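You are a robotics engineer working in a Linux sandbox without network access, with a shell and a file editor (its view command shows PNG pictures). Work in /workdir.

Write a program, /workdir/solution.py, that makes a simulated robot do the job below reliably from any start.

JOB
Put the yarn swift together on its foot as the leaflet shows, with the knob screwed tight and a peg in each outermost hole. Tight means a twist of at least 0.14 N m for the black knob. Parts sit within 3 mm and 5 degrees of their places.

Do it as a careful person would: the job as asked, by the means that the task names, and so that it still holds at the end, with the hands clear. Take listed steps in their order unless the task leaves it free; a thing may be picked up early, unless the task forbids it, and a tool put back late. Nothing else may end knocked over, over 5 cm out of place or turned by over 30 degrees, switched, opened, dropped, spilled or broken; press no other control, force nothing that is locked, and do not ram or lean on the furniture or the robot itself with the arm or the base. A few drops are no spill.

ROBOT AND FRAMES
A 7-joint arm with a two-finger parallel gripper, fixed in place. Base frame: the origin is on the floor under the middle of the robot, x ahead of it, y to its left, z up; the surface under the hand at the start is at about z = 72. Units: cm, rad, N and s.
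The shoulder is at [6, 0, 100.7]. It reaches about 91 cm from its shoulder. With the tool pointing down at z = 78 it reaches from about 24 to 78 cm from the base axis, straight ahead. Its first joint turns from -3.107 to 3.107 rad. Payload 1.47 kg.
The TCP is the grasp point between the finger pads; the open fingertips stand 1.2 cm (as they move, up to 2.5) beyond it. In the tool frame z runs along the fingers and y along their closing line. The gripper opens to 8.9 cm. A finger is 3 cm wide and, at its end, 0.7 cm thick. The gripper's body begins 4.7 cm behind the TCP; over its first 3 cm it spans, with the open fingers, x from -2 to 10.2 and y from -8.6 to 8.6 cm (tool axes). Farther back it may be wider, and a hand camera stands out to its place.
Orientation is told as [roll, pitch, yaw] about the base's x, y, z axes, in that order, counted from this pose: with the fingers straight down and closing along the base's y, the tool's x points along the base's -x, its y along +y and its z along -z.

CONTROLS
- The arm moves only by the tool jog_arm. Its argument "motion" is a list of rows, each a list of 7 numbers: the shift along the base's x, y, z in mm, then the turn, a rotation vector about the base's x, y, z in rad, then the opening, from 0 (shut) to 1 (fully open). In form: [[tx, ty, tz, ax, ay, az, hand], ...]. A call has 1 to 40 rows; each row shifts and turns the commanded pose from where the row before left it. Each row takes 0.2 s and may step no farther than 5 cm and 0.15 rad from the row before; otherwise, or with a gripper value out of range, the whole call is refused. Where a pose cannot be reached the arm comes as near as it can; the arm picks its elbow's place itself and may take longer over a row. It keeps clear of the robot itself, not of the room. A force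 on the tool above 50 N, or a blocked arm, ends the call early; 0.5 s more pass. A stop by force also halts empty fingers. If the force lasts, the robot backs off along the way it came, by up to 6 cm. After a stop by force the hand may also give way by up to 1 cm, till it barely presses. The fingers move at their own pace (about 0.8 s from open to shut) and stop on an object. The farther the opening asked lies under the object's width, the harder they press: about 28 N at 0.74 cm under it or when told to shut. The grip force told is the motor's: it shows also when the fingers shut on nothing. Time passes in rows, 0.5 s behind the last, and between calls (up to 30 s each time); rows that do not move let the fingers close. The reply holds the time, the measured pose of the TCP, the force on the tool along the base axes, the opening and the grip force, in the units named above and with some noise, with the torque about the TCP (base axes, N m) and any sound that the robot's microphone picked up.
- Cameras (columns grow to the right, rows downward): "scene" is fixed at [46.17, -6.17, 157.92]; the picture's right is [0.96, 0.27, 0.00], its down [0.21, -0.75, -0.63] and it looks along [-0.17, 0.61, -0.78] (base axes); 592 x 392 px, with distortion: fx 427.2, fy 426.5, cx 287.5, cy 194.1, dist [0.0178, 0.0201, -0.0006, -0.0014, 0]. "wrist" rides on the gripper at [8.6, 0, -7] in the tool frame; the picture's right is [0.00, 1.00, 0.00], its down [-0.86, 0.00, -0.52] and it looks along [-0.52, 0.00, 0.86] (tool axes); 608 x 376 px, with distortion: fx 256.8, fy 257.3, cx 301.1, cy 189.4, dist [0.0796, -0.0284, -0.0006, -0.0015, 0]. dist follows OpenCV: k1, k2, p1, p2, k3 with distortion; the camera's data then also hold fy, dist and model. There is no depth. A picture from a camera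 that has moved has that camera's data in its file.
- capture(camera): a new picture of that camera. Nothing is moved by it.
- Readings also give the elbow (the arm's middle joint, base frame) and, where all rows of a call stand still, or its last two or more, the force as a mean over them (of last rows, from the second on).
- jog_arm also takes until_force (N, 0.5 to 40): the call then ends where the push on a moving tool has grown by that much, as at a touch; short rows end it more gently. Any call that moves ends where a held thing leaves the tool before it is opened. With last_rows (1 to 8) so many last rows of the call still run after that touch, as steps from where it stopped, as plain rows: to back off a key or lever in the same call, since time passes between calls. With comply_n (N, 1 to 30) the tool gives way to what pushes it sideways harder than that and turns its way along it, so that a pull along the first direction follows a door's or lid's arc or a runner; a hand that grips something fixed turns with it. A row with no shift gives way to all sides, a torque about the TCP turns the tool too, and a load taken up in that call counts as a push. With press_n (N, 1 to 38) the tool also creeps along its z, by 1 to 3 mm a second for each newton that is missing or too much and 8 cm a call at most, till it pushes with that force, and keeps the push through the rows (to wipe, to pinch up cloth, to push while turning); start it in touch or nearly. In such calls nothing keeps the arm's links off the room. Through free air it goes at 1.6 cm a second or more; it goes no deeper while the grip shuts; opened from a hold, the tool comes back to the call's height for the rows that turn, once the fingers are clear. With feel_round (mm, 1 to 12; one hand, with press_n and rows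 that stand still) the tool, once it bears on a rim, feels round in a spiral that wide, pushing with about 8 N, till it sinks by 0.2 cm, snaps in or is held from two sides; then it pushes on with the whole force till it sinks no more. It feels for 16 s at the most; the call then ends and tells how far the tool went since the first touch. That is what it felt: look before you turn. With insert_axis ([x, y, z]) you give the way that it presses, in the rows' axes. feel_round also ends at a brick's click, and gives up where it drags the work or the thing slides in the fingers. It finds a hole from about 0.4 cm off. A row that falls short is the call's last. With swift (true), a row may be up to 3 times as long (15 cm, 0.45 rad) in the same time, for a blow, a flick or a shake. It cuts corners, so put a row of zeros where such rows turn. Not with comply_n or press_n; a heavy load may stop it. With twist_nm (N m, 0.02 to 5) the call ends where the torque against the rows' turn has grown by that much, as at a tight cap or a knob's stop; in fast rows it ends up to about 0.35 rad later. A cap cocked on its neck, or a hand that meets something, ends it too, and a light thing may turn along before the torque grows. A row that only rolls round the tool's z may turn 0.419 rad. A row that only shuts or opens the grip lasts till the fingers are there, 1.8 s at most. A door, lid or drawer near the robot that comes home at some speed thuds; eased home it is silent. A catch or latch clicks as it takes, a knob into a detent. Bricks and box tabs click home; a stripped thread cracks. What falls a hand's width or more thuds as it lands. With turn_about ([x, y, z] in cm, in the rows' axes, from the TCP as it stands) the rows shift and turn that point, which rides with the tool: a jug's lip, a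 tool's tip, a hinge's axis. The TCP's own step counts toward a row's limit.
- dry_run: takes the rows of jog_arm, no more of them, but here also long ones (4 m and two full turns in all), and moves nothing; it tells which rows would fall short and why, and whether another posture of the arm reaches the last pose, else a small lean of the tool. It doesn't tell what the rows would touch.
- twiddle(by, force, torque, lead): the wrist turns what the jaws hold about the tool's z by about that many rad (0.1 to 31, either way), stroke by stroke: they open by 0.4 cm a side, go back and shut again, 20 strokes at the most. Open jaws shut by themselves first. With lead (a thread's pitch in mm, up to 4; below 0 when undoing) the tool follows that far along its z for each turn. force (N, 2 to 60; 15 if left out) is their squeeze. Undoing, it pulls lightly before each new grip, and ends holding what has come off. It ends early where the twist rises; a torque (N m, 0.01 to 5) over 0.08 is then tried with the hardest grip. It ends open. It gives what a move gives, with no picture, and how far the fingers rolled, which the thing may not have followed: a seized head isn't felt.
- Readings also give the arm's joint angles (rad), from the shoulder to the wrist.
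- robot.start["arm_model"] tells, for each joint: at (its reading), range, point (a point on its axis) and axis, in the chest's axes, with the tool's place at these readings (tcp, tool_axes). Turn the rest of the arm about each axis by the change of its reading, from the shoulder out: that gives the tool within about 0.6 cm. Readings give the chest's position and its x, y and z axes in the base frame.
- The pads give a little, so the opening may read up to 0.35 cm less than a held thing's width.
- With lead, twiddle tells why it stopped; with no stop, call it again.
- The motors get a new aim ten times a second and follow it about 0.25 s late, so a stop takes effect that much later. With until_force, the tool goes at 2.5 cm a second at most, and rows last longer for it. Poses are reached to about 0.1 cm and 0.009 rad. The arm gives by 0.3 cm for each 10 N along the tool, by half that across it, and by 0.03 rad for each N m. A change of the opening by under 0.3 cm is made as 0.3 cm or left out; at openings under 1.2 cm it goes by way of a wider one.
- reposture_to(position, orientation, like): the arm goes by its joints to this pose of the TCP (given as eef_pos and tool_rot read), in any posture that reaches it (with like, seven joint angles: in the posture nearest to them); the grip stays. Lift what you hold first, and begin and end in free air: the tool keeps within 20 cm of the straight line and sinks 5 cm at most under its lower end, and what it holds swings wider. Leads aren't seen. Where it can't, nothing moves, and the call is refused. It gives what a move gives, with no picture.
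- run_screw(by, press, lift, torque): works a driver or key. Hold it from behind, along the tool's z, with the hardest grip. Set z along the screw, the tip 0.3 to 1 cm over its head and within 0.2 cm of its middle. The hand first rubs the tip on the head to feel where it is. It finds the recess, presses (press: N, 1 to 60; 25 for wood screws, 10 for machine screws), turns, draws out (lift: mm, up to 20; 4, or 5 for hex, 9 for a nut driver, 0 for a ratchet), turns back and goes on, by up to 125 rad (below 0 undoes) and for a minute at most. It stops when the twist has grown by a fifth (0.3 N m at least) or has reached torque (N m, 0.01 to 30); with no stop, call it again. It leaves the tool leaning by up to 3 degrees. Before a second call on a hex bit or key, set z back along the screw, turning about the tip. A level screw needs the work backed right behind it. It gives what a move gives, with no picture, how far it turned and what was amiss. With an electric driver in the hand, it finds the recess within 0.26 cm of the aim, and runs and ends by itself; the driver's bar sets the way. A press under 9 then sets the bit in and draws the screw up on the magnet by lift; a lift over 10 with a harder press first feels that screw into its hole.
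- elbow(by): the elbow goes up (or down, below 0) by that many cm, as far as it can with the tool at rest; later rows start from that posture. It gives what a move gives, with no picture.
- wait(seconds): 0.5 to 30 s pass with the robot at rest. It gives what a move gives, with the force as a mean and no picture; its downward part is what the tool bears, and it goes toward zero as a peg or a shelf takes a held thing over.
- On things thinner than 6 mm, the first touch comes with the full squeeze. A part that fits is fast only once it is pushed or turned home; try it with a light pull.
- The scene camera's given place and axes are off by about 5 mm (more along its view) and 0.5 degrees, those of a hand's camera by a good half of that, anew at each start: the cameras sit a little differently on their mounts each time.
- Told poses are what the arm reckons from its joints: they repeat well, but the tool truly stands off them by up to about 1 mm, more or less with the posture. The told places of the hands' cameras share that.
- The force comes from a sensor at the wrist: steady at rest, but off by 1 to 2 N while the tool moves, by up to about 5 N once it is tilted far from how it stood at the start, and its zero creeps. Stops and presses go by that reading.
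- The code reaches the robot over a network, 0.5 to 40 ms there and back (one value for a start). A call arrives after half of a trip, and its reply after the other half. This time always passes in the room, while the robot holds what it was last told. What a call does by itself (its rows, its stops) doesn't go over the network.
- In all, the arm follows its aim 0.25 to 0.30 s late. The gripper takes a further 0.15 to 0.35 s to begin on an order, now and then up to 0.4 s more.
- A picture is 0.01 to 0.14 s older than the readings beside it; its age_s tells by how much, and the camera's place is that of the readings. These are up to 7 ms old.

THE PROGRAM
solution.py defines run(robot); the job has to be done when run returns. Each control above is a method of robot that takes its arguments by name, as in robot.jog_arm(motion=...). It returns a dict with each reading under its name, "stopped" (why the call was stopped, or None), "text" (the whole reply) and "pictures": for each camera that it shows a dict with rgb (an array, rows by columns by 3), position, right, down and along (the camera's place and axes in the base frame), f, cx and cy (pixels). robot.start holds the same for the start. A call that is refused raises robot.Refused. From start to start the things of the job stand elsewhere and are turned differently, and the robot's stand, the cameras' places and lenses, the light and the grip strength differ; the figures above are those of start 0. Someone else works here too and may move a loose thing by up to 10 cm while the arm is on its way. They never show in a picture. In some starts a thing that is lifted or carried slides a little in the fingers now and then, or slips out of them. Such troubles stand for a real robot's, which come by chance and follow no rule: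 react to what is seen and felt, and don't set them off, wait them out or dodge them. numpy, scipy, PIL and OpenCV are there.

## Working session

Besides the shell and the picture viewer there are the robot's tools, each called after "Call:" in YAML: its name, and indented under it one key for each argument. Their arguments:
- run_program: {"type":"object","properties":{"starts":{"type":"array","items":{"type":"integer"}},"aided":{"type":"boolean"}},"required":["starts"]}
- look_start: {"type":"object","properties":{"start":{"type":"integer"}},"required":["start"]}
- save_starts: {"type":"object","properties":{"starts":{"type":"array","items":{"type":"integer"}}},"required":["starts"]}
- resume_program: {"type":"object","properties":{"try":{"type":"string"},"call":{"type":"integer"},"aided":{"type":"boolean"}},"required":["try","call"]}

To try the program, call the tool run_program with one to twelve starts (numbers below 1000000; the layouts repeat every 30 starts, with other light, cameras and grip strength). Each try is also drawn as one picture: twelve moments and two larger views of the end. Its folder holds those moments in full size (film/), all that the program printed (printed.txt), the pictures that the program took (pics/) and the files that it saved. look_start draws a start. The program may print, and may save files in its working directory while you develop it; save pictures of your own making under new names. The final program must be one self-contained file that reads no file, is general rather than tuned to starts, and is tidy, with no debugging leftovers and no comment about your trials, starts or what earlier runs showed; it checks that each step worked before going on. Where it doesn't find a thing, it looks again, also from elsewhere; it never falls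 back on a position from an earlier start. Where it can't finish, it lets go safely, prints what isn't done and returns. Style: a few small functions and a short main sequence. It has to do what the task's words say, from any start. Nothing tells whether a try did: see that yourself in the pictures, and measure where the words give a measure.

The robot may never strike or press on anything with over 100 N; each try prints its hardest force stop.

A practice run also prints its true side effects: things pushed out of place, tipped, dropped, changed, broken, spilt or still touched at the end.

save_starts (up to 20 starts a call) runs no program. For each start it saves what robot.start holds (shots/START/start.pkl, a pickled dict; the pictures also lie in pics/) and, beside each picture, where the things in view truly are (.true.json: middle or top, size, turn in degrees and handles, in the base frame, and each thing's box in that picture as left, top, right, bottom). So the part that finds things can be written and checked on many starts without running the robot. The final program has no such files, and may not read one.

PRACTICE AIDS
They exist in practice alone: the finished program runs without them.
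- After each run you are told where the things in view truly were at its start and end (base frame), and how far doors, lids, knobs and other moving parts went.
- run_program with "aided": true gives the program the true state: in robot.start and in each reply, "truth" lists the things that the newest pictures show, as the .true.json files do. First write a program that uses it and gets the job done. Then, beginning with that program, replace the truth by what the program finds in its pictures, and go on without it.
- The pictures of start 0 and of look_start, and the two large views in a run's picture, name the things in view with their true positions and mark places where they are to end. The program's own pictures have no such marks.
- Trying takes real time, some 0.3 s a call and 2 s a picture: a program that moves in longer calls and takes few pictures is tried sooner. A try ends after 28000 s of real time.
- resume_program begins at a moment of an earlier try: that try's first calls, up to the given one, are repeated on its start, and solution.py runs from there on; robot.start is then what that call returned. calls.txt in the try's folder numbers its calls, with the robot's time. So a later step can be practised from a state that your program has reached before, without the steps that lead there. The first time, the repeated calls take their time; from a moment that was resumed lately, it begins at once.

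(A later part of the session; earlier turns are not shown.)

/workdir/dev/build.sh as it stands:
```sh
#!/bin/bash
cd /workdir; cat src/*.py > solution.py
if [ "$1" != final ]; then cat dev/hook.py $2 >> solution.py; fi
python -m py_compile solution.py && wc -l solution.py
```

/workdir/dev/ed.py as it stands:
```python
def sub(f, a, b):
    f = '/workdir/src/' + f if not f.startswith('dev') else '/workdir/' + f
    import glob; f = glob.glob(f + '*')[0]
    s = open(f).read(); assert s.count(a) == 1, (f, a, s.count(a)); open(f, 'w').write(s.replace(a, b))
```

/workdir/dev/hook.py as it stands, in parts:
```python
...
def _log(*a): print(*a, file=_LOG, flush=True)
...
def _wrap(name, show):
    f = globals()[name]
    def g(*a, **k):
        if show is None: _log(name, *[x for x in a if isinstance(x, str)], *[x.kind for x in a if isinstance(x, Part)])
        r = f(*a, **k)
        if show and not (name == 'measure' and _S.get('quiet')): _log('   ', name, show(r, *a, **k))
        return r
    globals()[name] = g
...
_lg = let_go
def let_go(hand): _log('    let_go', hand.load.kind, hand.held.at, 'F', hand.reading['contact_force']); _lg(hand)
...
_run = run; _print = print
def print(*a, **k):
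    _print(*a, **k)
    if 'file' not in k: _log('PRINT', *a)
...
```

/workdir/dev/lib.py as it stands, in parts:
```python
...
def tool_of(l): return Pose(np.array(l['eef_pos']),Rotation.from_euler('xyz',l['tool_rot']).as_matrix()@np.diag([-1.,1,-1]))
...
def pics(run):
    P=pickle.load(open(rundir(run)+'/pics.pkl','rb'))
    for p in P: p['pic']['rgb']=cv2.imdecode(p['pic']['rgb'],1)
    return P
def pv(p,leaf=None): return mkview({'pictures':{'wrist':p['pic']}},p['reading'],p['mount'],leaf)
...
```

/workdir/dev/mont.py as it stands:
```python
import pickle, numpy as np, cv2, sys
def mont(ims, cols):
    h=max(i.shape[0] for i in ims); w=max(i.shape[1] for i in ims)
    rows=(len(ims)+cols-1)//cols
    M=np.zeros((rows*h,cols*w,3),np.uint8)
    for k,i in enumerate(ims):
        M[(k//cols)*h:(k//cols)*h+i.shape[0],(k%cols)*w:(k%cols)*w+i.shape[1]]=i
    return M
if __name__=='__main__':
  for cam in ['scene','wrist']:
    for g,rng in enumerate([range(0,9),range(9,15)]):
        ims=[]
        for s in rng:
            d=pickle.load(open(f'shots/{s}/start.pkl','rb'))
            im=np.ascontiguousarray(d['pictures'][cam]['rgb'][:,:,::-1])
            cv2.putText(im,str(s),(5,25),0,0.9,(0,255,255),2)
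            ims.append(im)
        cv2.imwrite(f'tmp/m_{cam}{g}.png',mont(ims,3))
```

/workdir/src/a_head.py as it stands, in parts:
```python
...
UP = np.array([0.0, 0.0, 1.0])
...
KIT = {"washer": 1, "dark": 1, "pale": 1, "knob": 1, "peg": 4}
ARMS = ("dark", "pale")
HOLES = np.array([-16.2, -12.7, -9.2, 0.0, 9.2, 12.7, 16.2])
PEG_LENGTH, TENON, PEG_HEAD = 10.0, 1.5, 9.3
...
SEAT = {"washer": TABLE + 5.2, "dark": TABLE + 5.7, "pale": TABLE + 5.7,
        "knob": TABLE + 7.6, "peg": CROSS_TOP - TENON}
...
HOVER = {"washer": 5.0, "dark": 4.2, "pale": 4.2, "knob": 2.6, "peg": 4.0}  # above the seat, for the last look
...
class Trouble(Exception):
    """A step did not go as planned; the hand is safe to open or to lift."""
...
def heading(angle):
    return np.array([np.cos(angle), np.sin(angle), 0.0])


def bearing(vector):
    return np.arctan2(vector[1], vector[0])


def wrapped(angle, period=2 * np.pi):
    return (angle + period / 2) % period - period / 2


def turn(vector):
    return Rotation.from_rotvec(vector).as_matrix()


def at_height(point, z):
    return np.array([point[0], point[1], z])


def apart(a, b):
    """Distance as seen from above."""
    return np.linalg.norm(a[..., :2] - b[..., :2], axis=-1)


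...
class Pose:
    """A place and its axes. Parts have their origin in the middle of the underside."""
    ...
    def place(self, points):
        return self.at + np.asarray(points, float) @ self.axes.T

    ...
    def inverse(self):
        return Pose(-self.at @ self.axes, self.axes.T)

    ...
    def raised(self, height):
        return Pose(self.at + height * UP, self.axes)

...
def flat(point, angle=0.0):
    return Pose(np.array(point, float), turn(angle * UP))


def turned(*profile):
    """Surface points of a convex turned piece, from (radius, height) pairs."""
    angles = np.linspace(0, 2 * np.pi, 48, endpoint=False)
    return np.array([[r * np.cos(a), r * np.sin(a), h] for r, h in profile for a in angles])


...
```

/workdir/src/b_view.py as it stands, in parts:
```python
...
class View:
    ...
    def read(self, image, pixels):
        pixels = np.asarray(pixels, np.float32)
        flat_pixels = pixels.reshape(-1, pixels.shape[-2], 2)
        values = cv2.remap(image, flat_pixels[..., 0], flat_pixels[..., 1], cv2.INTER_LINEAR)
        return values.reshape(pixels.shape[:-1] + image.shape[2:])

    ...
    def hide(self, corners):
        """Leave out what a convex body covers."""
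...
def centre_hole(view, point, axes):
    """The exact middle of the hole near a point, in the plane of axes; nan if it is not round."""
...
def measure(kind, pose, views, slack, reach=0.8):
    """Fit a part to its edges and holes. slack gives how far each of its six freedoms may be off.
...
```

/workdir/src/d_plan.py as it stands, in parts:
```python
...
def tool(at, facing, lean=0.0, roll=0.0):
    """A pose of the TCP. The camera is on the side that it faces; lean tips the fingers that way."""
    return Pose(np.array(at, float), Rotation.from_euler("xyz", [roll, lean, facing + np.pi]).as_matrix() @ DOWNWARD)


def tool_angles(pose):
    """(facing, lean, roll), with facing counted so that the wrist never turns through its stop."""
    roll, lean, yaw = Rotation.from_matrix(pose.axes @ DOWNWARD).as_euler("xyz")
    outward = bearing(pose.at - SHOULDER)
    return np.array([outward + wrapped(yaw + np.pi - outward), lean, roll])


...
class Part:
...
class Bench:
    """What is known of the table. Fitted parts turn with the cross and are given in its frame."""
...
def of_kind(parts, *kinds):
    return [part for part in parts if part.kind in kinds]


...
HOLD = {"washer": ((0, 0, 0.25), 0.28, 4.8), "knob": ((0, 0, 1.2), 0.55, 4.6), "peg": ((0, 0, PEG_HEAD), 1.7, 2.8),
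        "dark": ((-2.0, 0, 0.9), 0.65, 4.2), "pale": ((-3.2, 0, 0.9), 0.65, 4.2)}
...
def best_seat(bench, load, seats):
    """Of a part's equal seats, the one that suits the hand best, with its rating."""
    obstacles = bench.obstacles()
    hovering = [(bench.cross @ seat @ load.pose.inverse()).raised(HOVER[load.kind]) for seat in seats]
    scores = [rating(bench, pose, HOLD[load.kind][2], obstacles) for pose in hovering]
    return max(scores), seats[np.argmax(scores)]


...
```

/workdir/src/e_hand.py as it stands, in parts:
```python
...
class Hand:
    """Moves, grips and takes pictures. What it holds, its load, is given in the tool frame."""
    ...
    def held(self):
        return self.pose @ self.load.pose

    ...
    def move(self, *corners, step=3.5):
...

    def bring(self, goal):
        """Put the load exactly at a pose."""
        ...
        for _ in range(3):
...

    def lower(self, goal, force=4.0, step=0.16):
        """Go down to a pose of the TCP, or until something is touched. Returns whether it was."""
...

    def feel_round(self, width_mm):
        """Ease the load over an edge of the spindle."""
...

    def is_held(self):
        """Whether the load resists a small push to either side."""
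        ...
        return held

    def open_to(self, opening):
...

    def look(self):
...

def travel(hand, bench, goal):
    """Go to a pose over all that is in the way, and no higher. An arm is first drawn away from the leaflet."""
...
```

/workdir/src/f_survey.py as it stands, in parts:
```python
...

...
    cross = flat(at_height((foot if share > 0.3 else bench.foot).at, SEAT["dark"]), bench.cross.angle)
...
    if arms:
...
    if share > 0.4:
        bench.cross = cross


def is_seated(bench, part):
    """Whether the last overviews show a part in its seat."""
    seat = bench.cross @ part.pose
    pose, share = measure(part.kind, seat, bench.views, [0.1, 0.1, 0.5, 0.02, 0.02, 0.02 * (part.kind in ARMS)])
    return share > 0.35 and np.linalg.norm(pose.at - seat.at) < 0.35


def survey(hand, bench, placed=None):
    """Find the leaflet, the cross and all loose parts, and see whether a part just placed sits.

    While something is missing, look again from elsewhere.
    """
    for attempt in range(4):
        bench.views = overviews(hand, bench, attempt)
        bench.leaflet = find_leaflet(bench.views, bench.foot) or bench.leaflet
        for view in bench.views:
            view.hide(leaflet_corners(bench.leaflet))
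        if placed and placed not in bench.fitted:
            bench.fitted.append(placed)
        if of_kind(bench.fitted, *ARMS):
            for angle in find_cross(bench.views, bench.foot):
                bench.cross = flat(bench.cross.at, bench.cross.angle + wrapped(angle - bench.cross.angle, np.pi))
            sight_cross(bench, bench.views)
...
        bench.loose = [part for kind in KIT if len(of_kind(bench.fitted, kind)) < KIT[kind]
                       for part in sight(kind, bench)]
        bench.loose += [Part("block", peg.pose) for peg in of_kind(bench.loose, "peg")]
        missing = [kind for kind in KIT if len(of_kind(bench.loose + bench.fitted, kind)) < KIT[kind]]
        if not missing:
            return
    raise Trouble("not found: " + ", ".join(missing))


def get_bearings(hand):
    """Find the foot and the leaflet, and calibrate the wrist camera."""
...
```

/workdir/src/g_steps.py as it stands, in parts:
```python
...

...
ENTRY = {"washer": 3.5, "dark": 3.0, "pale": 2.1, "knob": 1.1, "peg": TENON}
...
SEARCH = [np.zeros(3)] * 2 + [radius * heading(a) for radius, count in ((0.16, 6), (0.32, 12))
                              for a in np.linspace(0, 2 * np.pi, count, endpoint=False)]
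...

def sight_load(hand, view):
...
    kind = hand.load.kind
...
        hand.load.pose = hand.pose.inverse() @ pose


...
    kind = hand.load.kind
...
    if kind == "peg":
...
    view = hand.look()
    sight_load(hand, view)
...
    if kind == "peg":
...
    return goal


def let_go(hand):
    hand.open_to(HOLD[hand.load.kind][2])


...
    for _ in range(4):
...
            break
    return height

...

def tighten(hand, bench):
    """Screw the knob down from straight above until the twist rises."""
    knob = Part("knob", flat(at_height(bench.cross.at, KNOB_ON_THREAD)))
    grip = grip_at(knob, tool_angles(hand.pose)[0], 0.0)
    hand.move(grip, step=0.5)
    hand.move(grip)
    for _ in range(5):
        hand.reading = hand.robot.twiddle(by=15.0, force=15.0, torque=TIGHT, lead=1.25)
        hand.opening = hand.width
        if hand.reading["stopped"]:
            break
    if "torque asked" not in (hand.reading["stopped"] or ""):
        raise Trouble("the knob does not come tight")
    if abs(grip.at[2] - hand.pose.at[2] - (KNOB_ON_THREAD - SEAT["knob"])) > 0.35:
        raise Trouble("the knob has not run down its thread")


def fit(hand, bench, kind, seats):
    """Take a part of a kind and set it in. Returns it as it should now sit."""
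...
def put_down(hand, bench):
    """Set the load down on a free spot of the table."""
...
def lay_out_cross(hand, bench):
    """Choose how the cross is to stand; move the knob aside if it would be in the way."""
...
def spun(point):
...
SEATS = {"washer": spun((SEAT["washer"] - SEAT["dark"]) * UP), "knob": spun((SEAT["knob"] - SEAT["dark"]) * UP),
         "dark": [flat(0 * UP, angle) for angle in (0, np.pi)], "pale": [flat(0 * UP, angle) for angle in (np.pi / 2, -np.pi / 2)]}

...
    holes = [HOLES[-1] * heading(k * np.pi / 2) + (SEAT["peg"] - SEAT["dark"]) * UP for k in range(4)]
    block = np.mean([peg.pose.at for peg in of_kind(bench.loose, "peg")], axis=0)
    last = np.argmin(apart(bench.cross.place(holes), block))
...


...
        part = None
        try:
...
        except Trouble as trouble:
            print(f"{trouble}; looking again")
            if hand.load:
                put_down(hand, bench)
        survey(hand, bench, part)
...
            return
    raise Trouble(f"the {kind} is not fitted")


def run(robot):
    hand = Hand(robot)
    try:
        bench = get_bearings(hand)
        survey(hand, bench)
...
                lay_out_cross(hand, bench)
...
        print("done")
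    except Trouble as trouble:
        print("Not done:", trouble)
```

```bash
cd /workdir
cd dev && python - <<'EOF'
from ed import sub
s=open('/workdir/src/g_steps.py').read()
a=s.index('IN_HAND ='); b=s.index('SEARCH =')
s=s[:a]+'''IN_HAND = {"washer": [0.3, 0.3, 0.3, 0, 0, 0], "knob": [0.3, 0.3, 0.1, 0, 0, 0], "peg": [0.3, 0.3, 0.2, 0.05, 0.05, 0],
           **dict.fromkeys(ARMS, [0.5, 0.05, 0.4, 0, 0.07, 0.005])}
# Heights above its seat: where a part meets its mate, and under which it has passed every edge.
ENTRY = {"washer": 3.5, "dark": 3.0, "pale": 2.1, "knob": 1.1, "peg": TENON}
CLEAR = {"washer": 0.8, "dark": 0.6, "pale": 0.5}
'''+s[b:]
a=s.index('def sight_load'); b=s.index('def tighten')
s=s[:a]+'''def sight_load(hand, view):
    """Measure how the part sits in the fingers, where it may have slid."""
    kind = hand.load.kind
    guesses = [hand.held @ flat((slid, 0, 0)) for slid in ((0, -0.5, 0.5, -1, 1) if kind in ARMS else (0,))]
    pose, share = max((measure(kind, guess, [view], IN_HAND[kind], 0.7) for guess in guesses), key=lambda fit: round(fit[1], 1))
    if share > 0.3:
        hand.load.pose = hand.pose.inverse() @ pose


def sight_seat(hand, bench, seat):
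    """Hold the load over its seat and measure both in one picture. Returns the seat's place in the room."""
    kind = hand.load.kind
    hover = (bench.cross @ seat @ hand.load.pose.inverse()).raised(HOVER[kind])
    if kind == "peg":
        hover.at -= 1.2 * heading(tool_angles(hover)[0])
    travel(hand, bench, hover)
    view = hand.look()
    sight_load(hand, view)
    sight_cross(bench, [view], near_hub=kind != "peg")
    goal = bench.cross @ seat
    if kind == "peg":
        hole = centre_hole(view, goal.at + TENON * UP, goal.axes)
        if apart(hole, goal.at) < 0.5:
            goal.at = hole - TENON * UP
    return goal


def let_go(hand):
    hand.open_to(HOLD[hand.load.kind][2])


def sink(hand, goal):
    """Lower the load until it is at goal or gets no farther. Returns how high above goal it stays."""
    height = hand.held.at[2] - goal.at[2]
    for _ in range(4):
        before, touched = height, hand.lower(hand.pose.raised(-height), force=3.0)
        height = hand.held.at[2] - goal.at[2]
        if not touched or not 0.15 < height < before - 0.15:
            break
    return height


def slip_on(hand, goal):
    """Slide the washer or an arm down the spindle, which has a step in it."""
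    kind = hand.load.kind
    for _ in range(3):
        height = sink(hand, goal)
        if not CLEAR[kind] < height < ENTRY[kind] - 0.5:
            return height < CLEAR[kind]
        hand.feel_round(1.5)
    return False


def set_on_thread(hand, goal):
    for _ in range(2):
        if sink(hand, goal) < ENTRY["knob"] + 0.2 and hand.is_held():
            return True
        hand.feel_round(3.0)
    return hand.is_held()


def drop_in(hand, goal):
    """The cross tips at the least push and would toss its pegs, so a peg falls the last bit by itself."""
    return not hand.lower(hand.pose.raised(goal.at[2] + 0.2 - hand.held.at[2]), force=1.5, step=0.1)


def insert(hand, bench, seats):
    """Carry the load to the best of its seats and lower it in, trying round about if it misses."""
    kind, seat = hand.load.kind, best_seat(bench, hand.load, seats)[1]
    lower_in = {"knob": set_on_thread, "peg": drop_in}.get(kind, slip_on)
    for offset in SEARCH:
        goal = sight_seat(hand, bench, seat) @ flat(offset)
        hand.bring(goal.raised(ENTRY[kind] + 0.4))
        if lower_in(hand, goal):
            let_go(hand)
            return Part(kind, seat)
        hand.move(hand.pose.raised(goal.at[2] + ENTRY[kind] + 0.6 - hand.held.at[2]), step=0.2)
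    raise Trouble(f"the {kind} does not find its seat")


'''+s[b:]
a=s.index('def peg_holes'); 
s=s[:a]+'''def next_hole(bench):
    """An empty outermost hole: opposite a lone peg, so that the cross stays level, and the one by the block last."""
    holes = [HOLES[-1] * heading(k * np.pi / 2) + (SEAT["peg"] - SEAT["dark"]) * UP for k in range(4)]
    block = np.mean([peg.pose.at for peg in of_kind(bench.loose, "peg")], axis=0)
    last = np.argmin(apart(bench.cross.place(holes), block))
    filled = [any(apart(hole, peg.pose.at) < 1 for peg in of_kind(bench.fitted, "peg")) for hole in holes]
    empty = [k for k in (last + np.array([1, 3, 2, 0])) % 4 if not filled[k]]
    return holes[max(empty, key=lambda k: filled[(k + 2) % 4])]


def fit_all(hand, bench, kind):
    """Fit the parts of a kind until the pictures show them seated; after trouble, look over the table and try again."""
    for _ in range(KIT[kind] + 5):
        part = None
        try:
            part = fit(hand, bench, kind, spun(next_hole(bench)) if kind == "peg" else SEATS[kind])
        except Trouble as trouble:
            print(f"{trouble}; looking again")
            if hand.load:
                put_down(hand, bench)
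        survey(hand, bench, part)
        if len(of_kind(bench.fitted, kind)) == KIT[kind]:
            return
    raise Trouble(f"the {kind} is not fitted")


def run(robot):
    hand = Hand(robot)
    try:
        bench = get_bearings(hand)
        survey(hand, bench)
        for kind in KIT:
            if kind == "dark":
                lay_out_cross(hand, bench)
            fit_all(hand, bench, kind)
        print("done")
    except Trouble as trouble:
        print("Not done:", trouble)
'''
open('/workdir/src/g_steps.py','w').write(s)

s=open('/workdir/src/f_survey.py').read()
a=s.index('def sight_cross'); b=s.index('def is_seated')
s=s[:a]+'''def sight_cross(bench, views, near_hub=True):
    """Measure the spindle's place and how the arms on it have turned."""
    foot, share = measure("foot", bench.foot, views, [0.1, 0.1, 0, 0, 0, 0], 0.3) if near_hub else (None, 0)
    cross = flat(at_height((foot if share > 0.3 else bench.foot).at, SEAT["dark"]), bench.cross.angle)
    arms, play = len(of_kind(bench.fitted, *ARMS)), 0.03 if near_hub else 0.1
    if arms:
        cross, share = measure("dark" if arms == 1 else "cross", cross, views, [play, play, 0, 0, 0, 0.2])
    if share > 0.4:
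        bench.cross = cross


'''+s[b:]
open('/workdir/src/f_survey.py','w').write(s)
sub('f_','''        if placed and not is_seated(bench, placed):
            bench.fitted.remove(placed)
''','''        bench.fitted = [part for part in bench.fitted if (part is not placed and part.kind != "peg") or is_seated(bench, part)]
''')
sub('dev/hook.py','''def let_go(hand): _log('    let_go', hand.load.kind, hand.held.at, 'F', hand.reading['contact_force']); _lg(hand)
''','''def let_go(hand): _log('    let_go', hand.load.kind, hand.held.at, 'F', hand.reading['contact_force']); _lg(hand)
_wrap('sight_seat', lambda r, hand, bench, seat: f"{r.at} shift {r.at - (bench.cross @ seat).at}")
_fa = fit_all
def fit_all(hand, bench, kind): _pk.dump((hand.mount, _dump(bench)), open(f"state_{kind}.pkl", 'wb')); _log('STATE', kind, _S['n']); _fa(hand, bench, kind)
def _dump(b): d = lambda p: (p.at, p.axes); return d(b.foot), d(b.cross), d(b.leaflet), [(p.kind, d(p.pose)) for p in b.loose], [(p.kind, d(p.pose)) for p in b.fitted]
def _load(robot, path):
    hand = Hand(robot); hand.mount, s = _pk.load(open(path, 'rb'))
    return hand, Bench(*[Pose(*x) for x in s[:3]], *[[Part(k, Pose(*x)) for k, x in l] for l in s[3:]])
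''')
EOF
cd ..; grep -n "def is_held" -A8 src/e_hand.py; cat > tmp/x.py <<'EOF'

def _run(robot):
    p = _pk.load(open('/workdir/runs/025_start0/pics.pkl','rb'))[47]
    hand = Hand(robot); hand.opening = 0.0; hand.mount = p['mount']; hand.load = Part('peg', Pose(*p['load'][1:]))
    bench = Bench(flat([30.76,47.73,72]), flat([30.76,47.73,77.7], np.radians(13.6)), flat([44,60,72],np.radians(47)), [], [Part(k, SEATS[k][0]) for k in ARMS])
    hole = HOLES[-1]*heading(-np.pi/2)+0.3*UP
    seat = best_seat(bench, hand.load, spun(hole))[1]
    def true():
        r = robot.r.capture(camera='scene'); 
        return ' '.join(f"{t['name'][:5]}{t['centre']} t{t['tilt']} y{t['yaw']:.0f} {t['foot_top_z'] if 'arm' in t['name'] else ''};" for t in r['truth'] if 'yaw' in t and ('pale' in t['name'] or t['name']=='swift peg' and t['centre'][0]<45))
    for r,t in ((0,0),(0.1,0),(-0.1,0),(0,0.15),(0,-0.15),(0.2,0),(-0.2,0),(0,0.3),(0,-0.3),(0.3,0),(-0.3,0)):
        goal = sight_seat(hand, bench, seat)
        rad = goal.at - bench.cross.at; a = bearing(rad); goal.at = goal.at + r*heading(a) + t*heading(a+np.pi/2)
        hand.bring(goal.raised(1.9)); e0 = hand.held.at - goal.at
        ok = drop_in(hand, goal); e1 = hand.held.at - goal.at
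        _log('RES', r, t, ok, e0, e1, hand.reading['contact_force'], true())
        hand.move(hand.pose.raised(goal.at[2] + 2.1 - hand.held.at[2]), step=0.2)
EOF
dev/build.sh dev tmp/x.py
```

```text
61:    def is_held(self):
62-        """Whether the load resists a small push to either side."""
63-        rest = self.pose
64-        held = all(self.follow([rest.nudged(np.array([0, side, 0, 0, 0, 0]))] * 2, 0.1, until_force=2.5) for side in (0.4, -0.4))
65-        self.move(rest)
66-        return held
67-
68-    def open_to(self, opening):
69-        self.opening, self.load = opening, None
1223 solution.py
```

Call:
resume_program:
  try: "025_start0"
  call: 160
  aided: true

```text
start 0: the program ran to its end; ended at 734 s after 96 calls; force stops 0; side effects: sw peg3 is still touched; picture: runs/028_start0/film.png
truly, at the start (base frame, cm): brass washer middle [39.5, 27.6, 73.4], turned -49.0 degrees; dark swift arm middle [20.6, 54.2, 72.9], turned -18.0 degrees; pale swift arm middle [19.4, 80.5, 72.9], turned -40.0 degrees; swift peg middle [53.5, 37.2, 77.5], turned -49.0 degrees; swift peg middle [51.0, 40.1, 77.5], turned -49.0 degrees; swift peg middle [50.6, 34.7, 77.5], turned -49.0 degrees; swift peg middle [48.1, 37.6, 77.5], turned -49.0 degrees; black knob middle [24.1, 33.7, 73.0], turned 82.0 degrees; peg board middle [42.9, 30.5, 73.0], turned -49.0 degrees
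truly, at the end (base frame, cm): dark swift arm middle [30.8, 47.7, 78.6], turned -74.0 degrees; pale swift arm middle [30.7, 47.8, 78.6], turned 16.0 degrees; swift peg middle [53.5, 37.2, 77.5], turned -49.0 degrees; swift peg middle [51.0, 40.1, 77.5], turned -49.0 degrees; swift peg middle [34.9, 32.3, 84.9], turned -45.0 degrees; black knob middle [30.8, 47.7, 80.6], turned 28.0 degrees; peg board middle [42.9, 30.5, 73.0], turned -49.0 degrees; leaflet middle [53.8, 63.0, 85.3], turned -43.0 degrees
truly, parts that move: light switch rocker turns from -7 (shut) to 7 (open) degrees: 7 at the start, 7 to 7 on the way, 7 at the end
```

```bash
cd /workdir && grep 'RES\|sight_seat\|Error\|heard' runs/028_start0/log.txt | sed 's/  */ /g' | cut -c1-250
```

```text
 sight_seat [34.6 32.01 78. ] shift [-0.03 0.07 0. ]
RES 0 0 True [-0.03 0.03 1.92] [ 0.01 -0.01 0.07] [0.3, 0.2, -0.2] pale [30.8, 47.7, 78.6] t0 y13 [77.7, 79.5]; swift[27.0, 63.5, 83.0] t0 y-65 ; swift[34.6, 31.9, 83.1] t1 y-46 ;
 sight_seat [34.59 31.96 78. ] shift [-0.02 0.05 0. ]
RES 0.1 0 False [ 0.05 -0.06 1.92] [-0. -0.09 0.57] [0.4, 0.1, -0.3] pale [30.8, 47.7, 78.6] t0 y14 [77.7, 79.5]; swift[34.6, 31.8, 83.6] t2 y-46 ;
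 sight_seat [34.67 31.94 78. ] shift [-0.04 0.06 0. ]
RES -0.1 0 True [ 0.03 -0.03 1.93] [-0.07 -0.01 0.21] [0.5, 0.4, 0.0] pale [30.8, 47.7, 78.6] t0 y14 [77.7, 79.5]; swift[34.5, 32.0, 83.2] t1 y-46 ;
 sight_seat [34.63 32.03 78. ] shift [-0.05 0.16 0. ]
RES 0 0.15 True [-0.06 -0. 1.84] [-0.02 0.03 0.14] [0.5, 0.5, 0.0] pale [30.8, 47.8, 78.6] t0 y14 [77.7, 79.5]; swift[34.6, 31.9, 83.1] t2 y-46 ;
 sight_seat [34.74 32.04 78. ] shift [-0.03 0.06 0. ]
RES 0 -0.15 True [0.06 0.02 1.83] [ 0.04 -0.01 0.22] [0.4, 0.4, 0.0] pale [30.8, 47.7, 78.6] t0 y14 [77.7, 79.5]; swift[34.6, 31.9, 83.2] t1 y-45 ;
 sight_seat [34.59 31.98 78. ] shift [-0.05 0.1 0. ]
RES 0.2 0 False [-0.03 0.06 1.96] [-0.03 -0.02 0.98] [0.4, 0.5, -0.3] pale [30.8, 47.7, 78.6] t0 y14 [77.6, 79.6]; swift[34.6, 31.8, 83.9] t2 y-46 ;
 sight_seat [34.79 31.99 78. ] shift [0. 0.02 0. ]
RES -0.2 0 True [ 0.07 -0.02 1.97] [ 0.05 -0.02 0.12] [0.3, 0.4, -0.1] pale [30.8, 47.8, 78.6] t0 y14 [77.7, 79.5]; swift[34.6, 32.1, 83.0] t1 y-45 ;
 sight_seat [34.74 32.06 78. ] shift [-0.05 0.14 0. ]
RES 0 0.3 True [ 0.02 -0.01 1.94] [-0.05 -0.03 0.05] [0.4, 0.5, 0.0] pale [30.7, 47.7, 78.6] t0 y15 [77.6, 79.6]; swift[34.9, 32.0, 83.0] t3 y-47 ;
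 sight_seat [35.06 32.13 78. ] shift [-0.05 0.13 0. ]
RES 0 -0.3 False [-0.01 -0. 1.92] [-0.01 -0.01 0.9 ] [0.1, 0.1, 0.9] pale [30.7, 47.7, 78.7] t3 y16 [76.9, 80.5]; swift[34.7, 31.9, 83.8] t1 y-45 ;
 sight_seat [35.07 32.15 78. ] shift [-0.05 0.14 0. ]
RES 0.3 0 False [ 0.03 -0.07 1.93] [ 0.03 -0.09 0.88] [0.1, 0.3, 1.0] pale [30.7, 47.7, 78.7] t3 y16 [76.9, 80.5]; swift[35.1, 31.7, 83.8] t1 y-45 ;
 sight_seat [35.11 32.14 78. ] shift [-0.04 0.13 0. ]
RES -0.3 0 False [ 0.05 -0.08 1.92] [0.06 0.01 0.94] [0.2, 0.1, 1.2] pale [30.7, 47.7, 78.7] t3 y16 [76.9, 80.5]; swift[34.9, 32.3, 83.8] t1 y-45 ;
```

```bash
cd /workdir
python - <<'EOF'
s=open('/workdir/tmp/x.py').read()
a=s.index('    for r,t in')
s=s[:a]+'''    def force(t=1.0):
        hand.reading = robot.r.wait(seconds=t); return np.array(hand.reading['mean force'])
    for r,t in ((0,0),(0.15,0),(-0.3,0),(0.3,0),(0,0.25),(0,-0.3)):
        goal = sight_seat(hand, bench, seat)
        rad = goal.at - bench.cross.at; a = bearing(rad); goal.at = goal.at + r*heading(a) + t*heading(a+np.pi/2)
        hand.bring(goal.raised(1.8)); R = turn(a*UP)
        if r == 0 and t == 0:
            for T in (0.5, 1, 3): _log('RES noise', T, np.array([force(T) for _ in range(8)]).std(0).round(3).tolist())
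        f0 = force(2); _log('RES', r, t, 'base', f0)
        for h in (1.45, 1.1, 0.8, 0.5):
            hand.move(hand.pose.raised(goal.at[2] + h - hand.held.at[2]), step=0.1)
            f = force(2) - f0
            _log('RES   ', (hand.held.at - goal.at) @ R, f @ R, true())
            if f[2] > 0.18: break
        hand.move(hand.pose.raised(goal.at[2] + 2.1 - hand.held.at[2]), step=0.2)
'''
open('/workdir/tmp/x.py','w').write(s)
EOF
dev/build.sh dev tmp/x.py
```

```text
1231 solution.py
```

Call:
resume_program:
  try: "025_start0"
  call: 160
  aided: true

```text
start 0: the program ran to its end; ended at 752 s after 104 calls; force stops 0; side effects: sw peg3 is still touched; picture: runs/029_start0/film.png
truly, at the start (base frame, cm): brass washer middle [39.5, 27.6, 73.4], turned -49.0 degrees; dark swift arm middle [20.6, 54.2, 72.9], turned -18.0 degrees; pale swift arm middle [19.4, 80.5, 72.9], turned -40.0 degrees; swift peg middle [53.5, 37.2, 77.5], turned -49.0 degrees; swift peg middle [51.0, 40.1, 77.5], turned -49.0 degrees; swift peg middle [50.6, 34.7, 77.5], turned -49.0 degrees; swift peg middle [48.1, 37.6, 77.5], turned -49.0 degrees; black knob middle [24.1, 33.7, 73.0], turned 82.0 degrees; peg board middle [42.9, 30.5, 73.0], turned -49.0 degrees
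truly, at the end (base frame, cm): dark swift arm middle [30.8, 47.7, 78.6], turned -76.0 degrees; pale swift arm middle [30.8, 47.8, 78.6], turned 14.0 degrees; swift peg middle [53.5, 37.2, 77.5], turned -49.0 degrees; swift peg middle [51.0, 40.1, 77.5], turned -49.0 degrees; swift peg middle [34.3, 31.9, 85.0], turned -46.0 degrees; black knob middle [30.8, 47.7, 80.6], turned 28.0 degrees; peg board middle [42.9, 30.5, 73.0], turned -49.0 degrees; leaflet middle [53.8, 63.0, 85.3], turned -43.0 degrees
```

```bash
cd /workdir && grep 'RES\|Error\|heard' runs/029_start0/log.txt | sed 's/  */ /g; s/pale \[[^]]*\]//; s/swift//g' | cut -c1-200
```

```text
RES noise 0.5 [0.018, 0.012, 0.017]
RES noise 1 [0.026, 0.016, 0.017]
RES noise 3 [0.017, 0.029, 0.033]
RES 0 0 base [ 0.47 0.42 -0.04]
RES [ 0.04 -0.01 1.5 ] [ 0.17 -0.04 -0.02]  t0 y14 [77.7, 79.5]; [34.5, 31.9, 84.5] t2 y-46 ;
RES [0.03 0. 1.07] [ 0.2 -0.02 -0.02]  t0 y14 [77.7, 79.5]; [34.5, 31.9, 84.1] t2 y-46 ;
RES [0.03 0.02 0.84] [0.06 0.01 0.06]  t0 y14 [77.7, 79.5]; [34.5, 31.9, 83.8] t2 y-46 ;
RES [0.01 0.03 0.49] [0.27 0.01 0.04]  t0 y14 [77.7, 79.5]; [34.5, 31.9, 83.5] t2 y-46 ;
RES 0.15 0 base [ 0.47 0.25 -0.01]
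RES [-0.02 0.04 1.47] [ 0.01 0.03 -0.14]  t0 y14 [77.7, 79.5]; [34.7, 31.7, 84.5] t1 y-45 ;
RES [-0.06 0.03 1.07] [-0.24 0.03 0.27]  t1 y14 [77.5, 79.7]; [34.7, 31.8, 84.1] t2 y-45 ;
RES -0.3 0 base [ 0.44 0.29 -0.15]
RES [-0.02 0.01 1.47] [ 0.17 -0.1 0.24]  t0 y14 [77.6, 79.6]; [34.6, 32.2, 84.5] t1 y-45 ;
RES 0.3 0 base [ 0.41 0.21 -0.12]
RES [ 0.07 -0.09 1.46] [ 0.11 -0.07 0.29]  t0 y14 [77.6, 79.6]; [34.7, 31.5, 84.4] t0 y-46 ;
RES 0 0.25 base [ 0.53 0.18 -0.03]
RES [-0.02 -0.1 1.38] [0.15 0.06 0.21]  t1 y14 [77.5, 79.7]; [34.9, 31.8, 84.4] t3 y-46 ;
RES 0 -0.3 base [ 0.33 0.08 -0.19]
RES [-0.02 -0.01 1.46] [0.03 0.05 0.04]  t0 y14 [77.6, 79.6]; [34.3, 31.9, 84.4] t1 y-46 ;
RES [-0.01 0. 1.1 ] [0.05 0.08 0.11]  t2 y14 [77.2, 80.1]; [34.3, 31.9, 84.1] t1 y-46 ;
RES [-0.03 -0. 0.84] [-0.29 -0.02 0.96]  t3 y14 [76.9, 80.4]; [34.3, 31.9, 83.8] t1 y-46 ;
```

View /workdir/runs/029_start0/film.png

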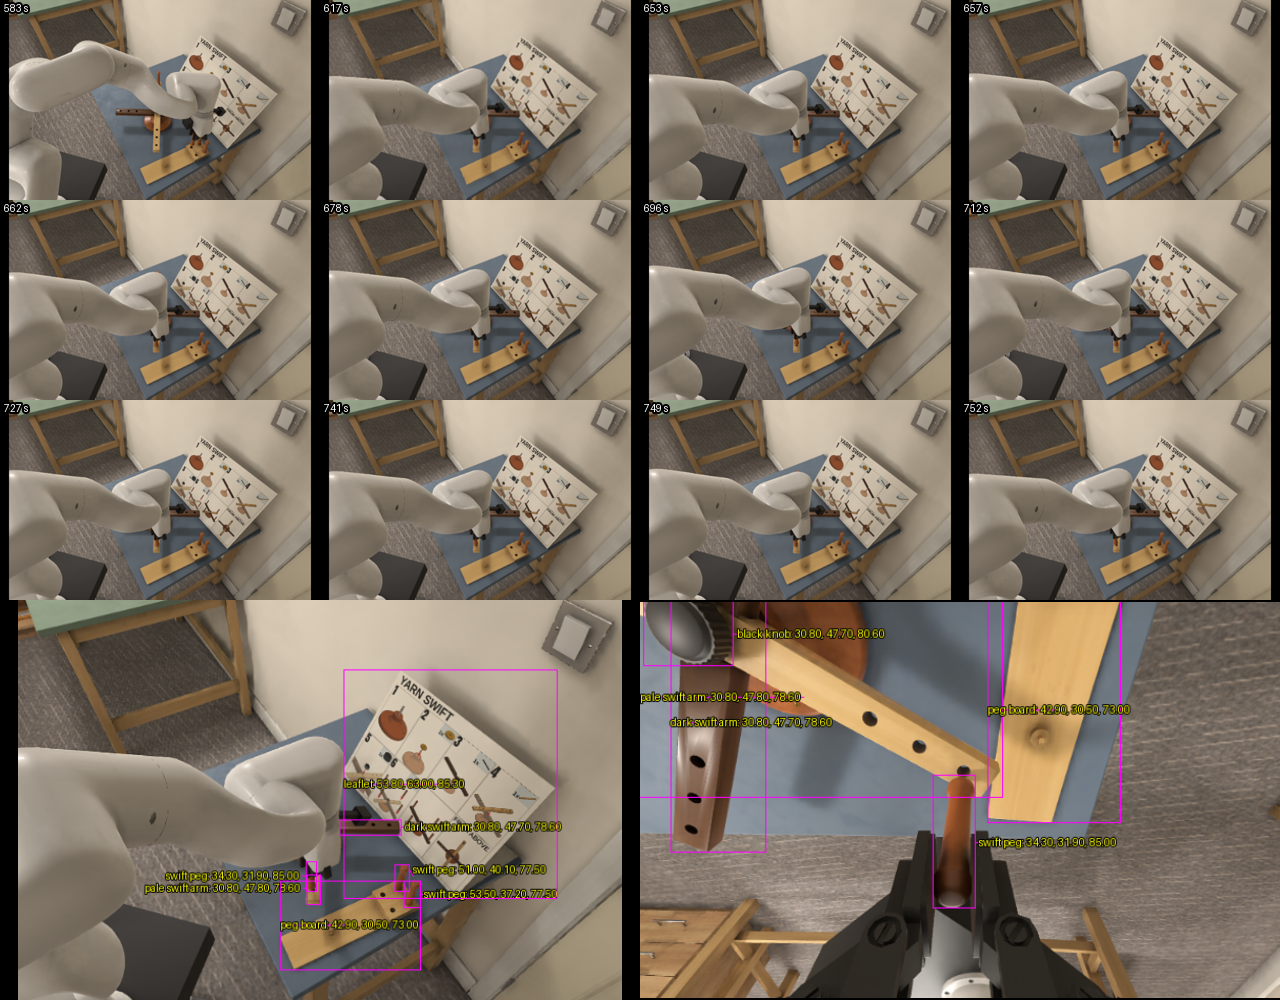

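```bash
cd /workdir; python - <<'EOF'
s=open('/workdir/tmp/x.py').read()
a=s.index('    for r,t in')
s=s[:a]+'''    goal = sight_seat(hand, bench, seat)
    F=[];G=[]
    for k in range(16):
        hand.move(hand.pose.raised(-0.35 if k%4<2 else 0.35), step=0.12)
        F.append([force(0.5) for _ in range(3)])
    F=np.array(F); _log('RES', F[:,:,2].T); _log('RES step sd', (F[1:,0]-F[:-1,2]).std(0), (F[1:,1]-F[:-1,2]).std(0), 'within', (F[:,2]-F[:,1]).std(0))
    for k in range(12):
        r = robot.r.jog_arm(motion=[[0,0,-1.2 if k%4<2 else 1.2,0,0,0,0]]*3+[[0]*7]*5); G.append(r['mean force'])
    G=np.array(G); _log('RES', G[:,2], np.diff(G,axis=0).std(0))
    hand.reading = r
    for r,t in ((0.1,0),(0.2,0),(0.25,0),(0.15,0.1),(0.2,0)):
        goal = sight_seat(hand, bench, seat)
        rad = goal.at - bench.cross.at; a = bearing(rad); goal.at = goal.at + r*heading(a) + t*heading(a+np.pi/2)
        hand.bring(goal.raised(1.9)); ok = drop_in(hand, goal); e1 = hand.held.at - goal.at
        _log('RES', r, t, ok, e1, hand.reading['contact_force'], true())
        hand.move(hand.pose.raised(goal.at[2] + 2.1 - hand.held.at[2]), step=0.2)
    hand.move(hand.pose.raised(16)); hand.move(tool([22,45,105],2.0)); hand.look(); _log('RES', [(t['centre'],t['tilt']) for t in _S['truth'] if t['name']=='swift peg'])
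'''
open('/workdir/tmp/x.py','w').write(s)
EOF
dev/build.sh dev tmp/x.py
```

```text
1235 solution.py
```

Call:
resume_program:
  try: "025_start0"
  call: 160
  aided: true

```text
start 0: the program ran to its end; ended at 761 s after 126 calls; force stops 0; side effects: sw peg3 is still touched; picture: runs/030_start0/film.png
truly, at the start (base frame, cm): brass washer middle [39.5, 27.6, 73.4], turned -49.0 degrees; dark swift arm middle [20.6, 54.2, 72.9], turned -18.0 degrees; pale swift arm middle [19.4, 80.5, 72.9], turned -40.0 degrees; swift peg middle [53.5, 37.2, 77.5], turned -49.0 degrees; swift peg middle [51.0, 40.1, 77.5], turned -49.0 degrees; swift peg middle [50.6, 34.7, 77.5], turned -49.0 degrees; swift peg middle [48.1, 37.6, 77.5], turned -49.0 degrees; black knob middle [24.1, 33.7, 73.0], turned 82.0 degrees; peg board middle [42.9, 30.5, 73.0], turned -49.0 degrees
truly, at the end (base frame, cm): dark swift arm middle [30.8, 47.7, 78.6], turned -72.0 degrees; pale swift arm middle [30.8, 47.8, 78.6], turned 18.0 degrees; swift peg middle [53.5, 37.2, 77.5], turned -49.0 degrees; swift peg middle [51.0, 40.1, 77.5], turned -49.0 degrees; swift peg middle [16.1, 63.1, 72.9], turned 99.0 degrees; swift peg middle [22.1, 45.5, 99.9], turned 24.0 degrees; black knob middle [30.8, 47.7, 80.6], turned 28.0 degrees; peg board middle [42.9, 30.5, 73.0], turned -49.0 degrees; leaflet middle [53.8, 63.0, 85.3], turned -43.0 degrees
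```

```bash
cd /workdir && grep -A2 'RES \[\[' runs/030_start0/log.txt; grep 'RES\|Error\|heard' runs/030_start0/log.txt | tail -n +2 | sed 's/  */ /g; s/pale \[[^]]*\]//; s/swift//g' | cut -c1-200
```

```text
RES [[-0.26 -0.19 -0.26 -0.24 -0.17 -0.16 -0.17 -0.23 -0.21  0.03 -0.1  -0.21  0.04  0.06 -0.12 -0.07]
 [-0.25 -0.17 -0.28 -0.27 -0.16 -0.17 -0.19 -0.25 -0.17  0.02 -0.09 -0.17  0.05  0.07 -0.11 -0.06]
 [-0.2  -0.17 -0.29 -0.26 -0.15 -0.19 -0.15 -0.23 -0.16  0.   -0.07 -0.17  0.06  0.08 -0.11 -0.07]]
RES step sd [0.08 0.11 0.11] [0.08 0.1 0.11] within [0.01 0.02 0.02]
RES [ 0.12 0. -0.06 -0.12 -0.03 -0.06 -0.1 -0.28 -0.16 -0.23 -0.1 -0.23] [0.05 0.08 0.1 ]
RES 0.1 0 True [0.01 0.01 0.13] [0.5, 0.5, -0.1]  t0 y14 [77.7, 79.5]; [27.0, 63.5, 83.0] t0 y-65 ; [34.6, 31.8, 83.2] t2 y-46 ;
RES 0.2 0 False [ 0.08 -0.01 0.72] [0.7, 0.2, 0.8]  t3 y14 [76.9, 80.5]; [26.8, 63.2, 83.8] t3 y-64 ; [34.7, 31.6, 83.8] t2 y-46 ;
RES 0.25 0 False [ 0.04 -0. 0.76] [0.2, 0.1, 0.8]  t3 y14 [76.9, 80.5]; [34.8, 31.8, 83.8] t1 y-45 ;
 [49] jog_arm t=740.0 [34.91, 31.91, 88.34] F [0.5, -0.1, 0.2] w 1.68 ['heard: thud'] 
RES 0.15 0.1 True [0.02 0. 0.21] [0.5, -0.1, 0.2]  t1 y18 [77.7, 79.6]; [35.3, 32.1, 83.3] t7 y-45 ;
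RES 0.2 0 False [ 0.06 -0.01 0.64] [0.6, -0.6, 0.3]  t3 y18 [76.9, 80.4]; [35.9, 32.1, 83.8] t6 y-42 ;
RES [([53.5, 37.2, 77.5], 0), ([51.0, 40.1, 77.5], 0), ([22.1, 45.5, 99.9], 7)]
```

```bash
cd /workdir; python - <<'EOF'
s=open('/workdir/tmp/x.py').read()
a=s.index('    goal = sight_seat(hand, bench, seat)\n    F=')
s=s[:a]+'''    D=[]
    for spin in (0, 0.5, 1.05, -0.7, -1.4, -2.0):
      s2 = seat @ flat(0*UP, spin)
      for r,t in ((-0.05,0),(0.3,0),(-0.05,0.13),(0,-0.35),(-0.35,0.1)):
        goal = sight_seat(hand, bench, s2)
        a = bearing(goal.at - bench.cross.at); goal.at = goal.at + r*heading(a) + t*heading(a+np.pi/2)
        hand.bring(goal.raised(1.8)); hand.look()
        hand.move(hand.pose.raised(goal.at[2] + 0.95 - hand.held.at[2]), step=0.1); hand.look()
        D.append((spin, r, t, len(_PICS)-1, bench.cross.at, a, goal.at))
        hand.move(hand.pose.raised(goal.at[2] + 2.1 - hand.held.at[2]), step=0.2)
    _pk.dump(D, open('d.pkl','wb'))
    hand.move(hand.pose.raised(16)); hand.move(tool([22,45,105],2.0)); hand.look(); _log('RES', [(t['centre'],t['tilt']) for t in _S['truth'] if t['name']=='swift peg'])
'''
open('/workdir/tmp/x.py','w').write(s)
EOF
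dev/build.sh dev tmp/x.py
```

```text
1230 solution.py
```

Call:
resume_program:
  try: "025_start0"
  call: 160
  aided: true

```text
start 0: the program ran to its end; ended at 952 s after 297 calls; force stops 0; side effects: sw peg3 is still touched; picture: runs/031_start0/film.png
truly, at the start (base frame, cm): brass washer middle [39.5, 27.6, 73.4], turned -49.0 degrees; dark swift arm middle [20.6, 54.2, 72.9], turned -18.0 degrees; pale swift arm middle [19.4, 80.5, 72.9], turned -40.0 degrees; swift peg middle [53.5, 37.2, 77.5], turned -49.0 degrees; swift peg middle [51.0, 40.1, 77.5], turned -49.0 degrees; swift peg middle [50.6, 34.7, 77.5], turned -49.0 degrees; swift peg middle [48.1, 37.6, 77.5], turned -49.0 degrees; black knob middle [24.1, 33.7, 73.0], turned 82.0 degrees; peg board middle [42.9, 30.5, 73.0], turned -49.0 degrees
truly, at the end (base frame, cm): dark swift arm middle [30.8, 47.8, 78.6], turned -74.0 degrees; pale swift arm middle [30.8, 47.8, 78.6], turned 14.0 degrees; swift peg middle [53.5, 37.2, 77.5], turned -49.0 degrees; swift peg middle [51.0, 40.1, 77.5], turned -49.0 degrees; swift peg middle [17.5, 66.3, 72.9], turned -26.0 degrees; swift peg middle [22.3, 45.2, 100.4], turned 25.0 degrees; black knob middle [30.8, 47.7, 80.6], turned 28.0 degrees; peg board middle [42.9, 30.5, 73.0], turned -49.0 degrees; leaflet middle [53.8, 63.0, 85.3], turned -43.0 degrees
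```

```bash
cd /workdir && grep 'RES\|Error\|heard' runs/031_start0/log.txt | cut -c1-200; cat > tmp/t.py <<'EOF'
import sys; sys.path.insert(0,'dev')
from lib import *
P=pics('runs/031_start0'); D=pickle.load(open('runs/031_start0/d.pkl','rb'))
def view(p):
    v=pv(p); v.hide(held(p).place(list(product((-.8,.8),(-.8,.8),(1,10))))); return v
for spin,r,t,i,hub,a,goal in D:
    A,B=view(P[i-1]),view(P[i]); arm=flat(hub,a)
    pa,sa=measure('pale',arm,[A],[.1,.1,0,0,.02,.02],0.4); pb,sb=measure('pale',pa,[B],[0,0,0,0,.03,.02],0.4)
    d=(pb.place([16.2,0,1.8])-pa.place([16.2,0,1.8]))@arm.axes
    T=[q for q in P[i]['truth'] if 'pale' in q['name']][0]['foot_top_z']
    print(f"{np.degrees(wrapped(tool_angles(tool_of(P[i]['reading']))[0]-a)):.0f} {r} {t} depth {79.5-held(P[i]).at[2]:.2f} true {(T[1]-T[0]-1.8)/2*16.2/18.5:.2f} sag {-d[2]:.2f} spin {d[1]:.2f} sh {sa:.2f} {sb:.2f}")
EOF
python tmp/t.py
```

```text
RES [([53.5, 37.2, 77.5], 0), ([51.0, 40.1, 77.5], 0), ([17.5, 66.3, 72.9], 90), ([22.3, 45.2, 100.4], 3)]
120 -0.05 0 depth 0.60 true -0.00 sag -0.06 spin 0.01 sh 0.54 0.54
120 0.3 0 depth 0.58 true 0.66 sag 0.43 spin 0.03 sh 0.54 0.56
120 -0.05 0.13 depth 0.49 true -0.00 sag 0.01 spin 0.03 sh 0.55 0.54
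120 0 -0.35 depth 0.65 true 0.70 sag 0.56 spin -0.01 sh 0.54 0.54
120 -0.35 0.1 depth 0.56 true 0.57 sag 0.55 spin -0.06 sh 0.54 0.55
149 -0.05 0 depth 0.51 true -0.00 sag 0.09 spin -0.05 sh 0.82 0.82
149 0.3 0 depth 0.52 true 0.48 sag 0.39 spin 0.07 sh 0.83 0.84
149 -0.05 0.13 depth 0.57 true 0.26 sag 0.10 spin -0.15 sh 0.82 0.84
148 0 -0.35 depth 0.53 true 0.48 sag 0.31 spin 0.12 sh 0.82 0.75
149 -0.35 0.1 depth 0.53 true 0.57 sag 0.40 spin 0.03 sh 0.81 0.81
-180 -0.05 0 depth 0.55 true -0.00 sag 0.02 spin 0.02 sh 0.90 0.89
-180 0.3 0 depth 0.47 true 0.39 sag 0.25 spin -0.06 sh 0.90 0.89
-180 -0.05 0.13 depth 0.58 true -0.00 sag 0.07 spin 0.13 sh 0.90 0.89
180 0 -0.35 depth 0.55 true 0.48 sag 0.33 spin 0.01 sh 0.89 0.88
-180 -0.35 0.1 depth 0.53 true 0.48 sag 0.38 spin 0.01 sh 0.89 0.89
79 -0.05 0 depth 0.51 true -0.00 sag -0.02 spin 0.01 sh 0.62 0.60
80 0.3 0 depth 0.48 true -0.00 sag 0.04 spin -0.03 sh 0.62 0.60
80 -0.05 0.13 depth 0.56 true 0.18 sag 0.14 spin -0.02 sh 0.62 0.61
80 0 -0.35 depth 0.63 true 0.22 sag 0.19 spin -0.00 sh 0.62 0.62
80 -0.35 0.1 depth 0.51 true 0.09 sag 0.17 spin -0.05 sh 0.61 0.61
40 -0.05 0 depth 0.65 true -0.00 sag -0.04 spin -0.00 sh 0.55 0.66
40 0.3 0 depth 0.55 true -0.00 sag -0.06 spin 0.00 sh 0.57 0.63
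40 -0.05 0.13 depth 0.60 true -0.00 sag -0.00 spin -0.00 sh 0.52 0.66
40 0 -0.35 depth 0.55 true -0.00 sag 0.01 spin 0.00 sh 0.53 0.58
40 -0.35 0.1 depth 0.58 true -0.00 sag -0.01 spin 0.00 sh 0.59 0.64
5 -0.05 0 depth 0.58 true -0.00 sag -0.02 spin -0.00 sh 0.92 0.86
5 0.3 0 depth 0.59 true 0.09 sag 0.05 spin 0.02 sh 0.89 0.84
5 -0.05 0.13 depth 0.61 true -0.00 sag -0.02 spin 0.04 sh 0.90 0.87
5 0 -0.35 depth 0.51 true -0.00 sag -0.05 spin -0.01 sh 0.91 0.86
5 -0.35 0.1 depth 0.57 true 0.09 sag 0.03 spin 0.03 sh 0.92 0.86
```

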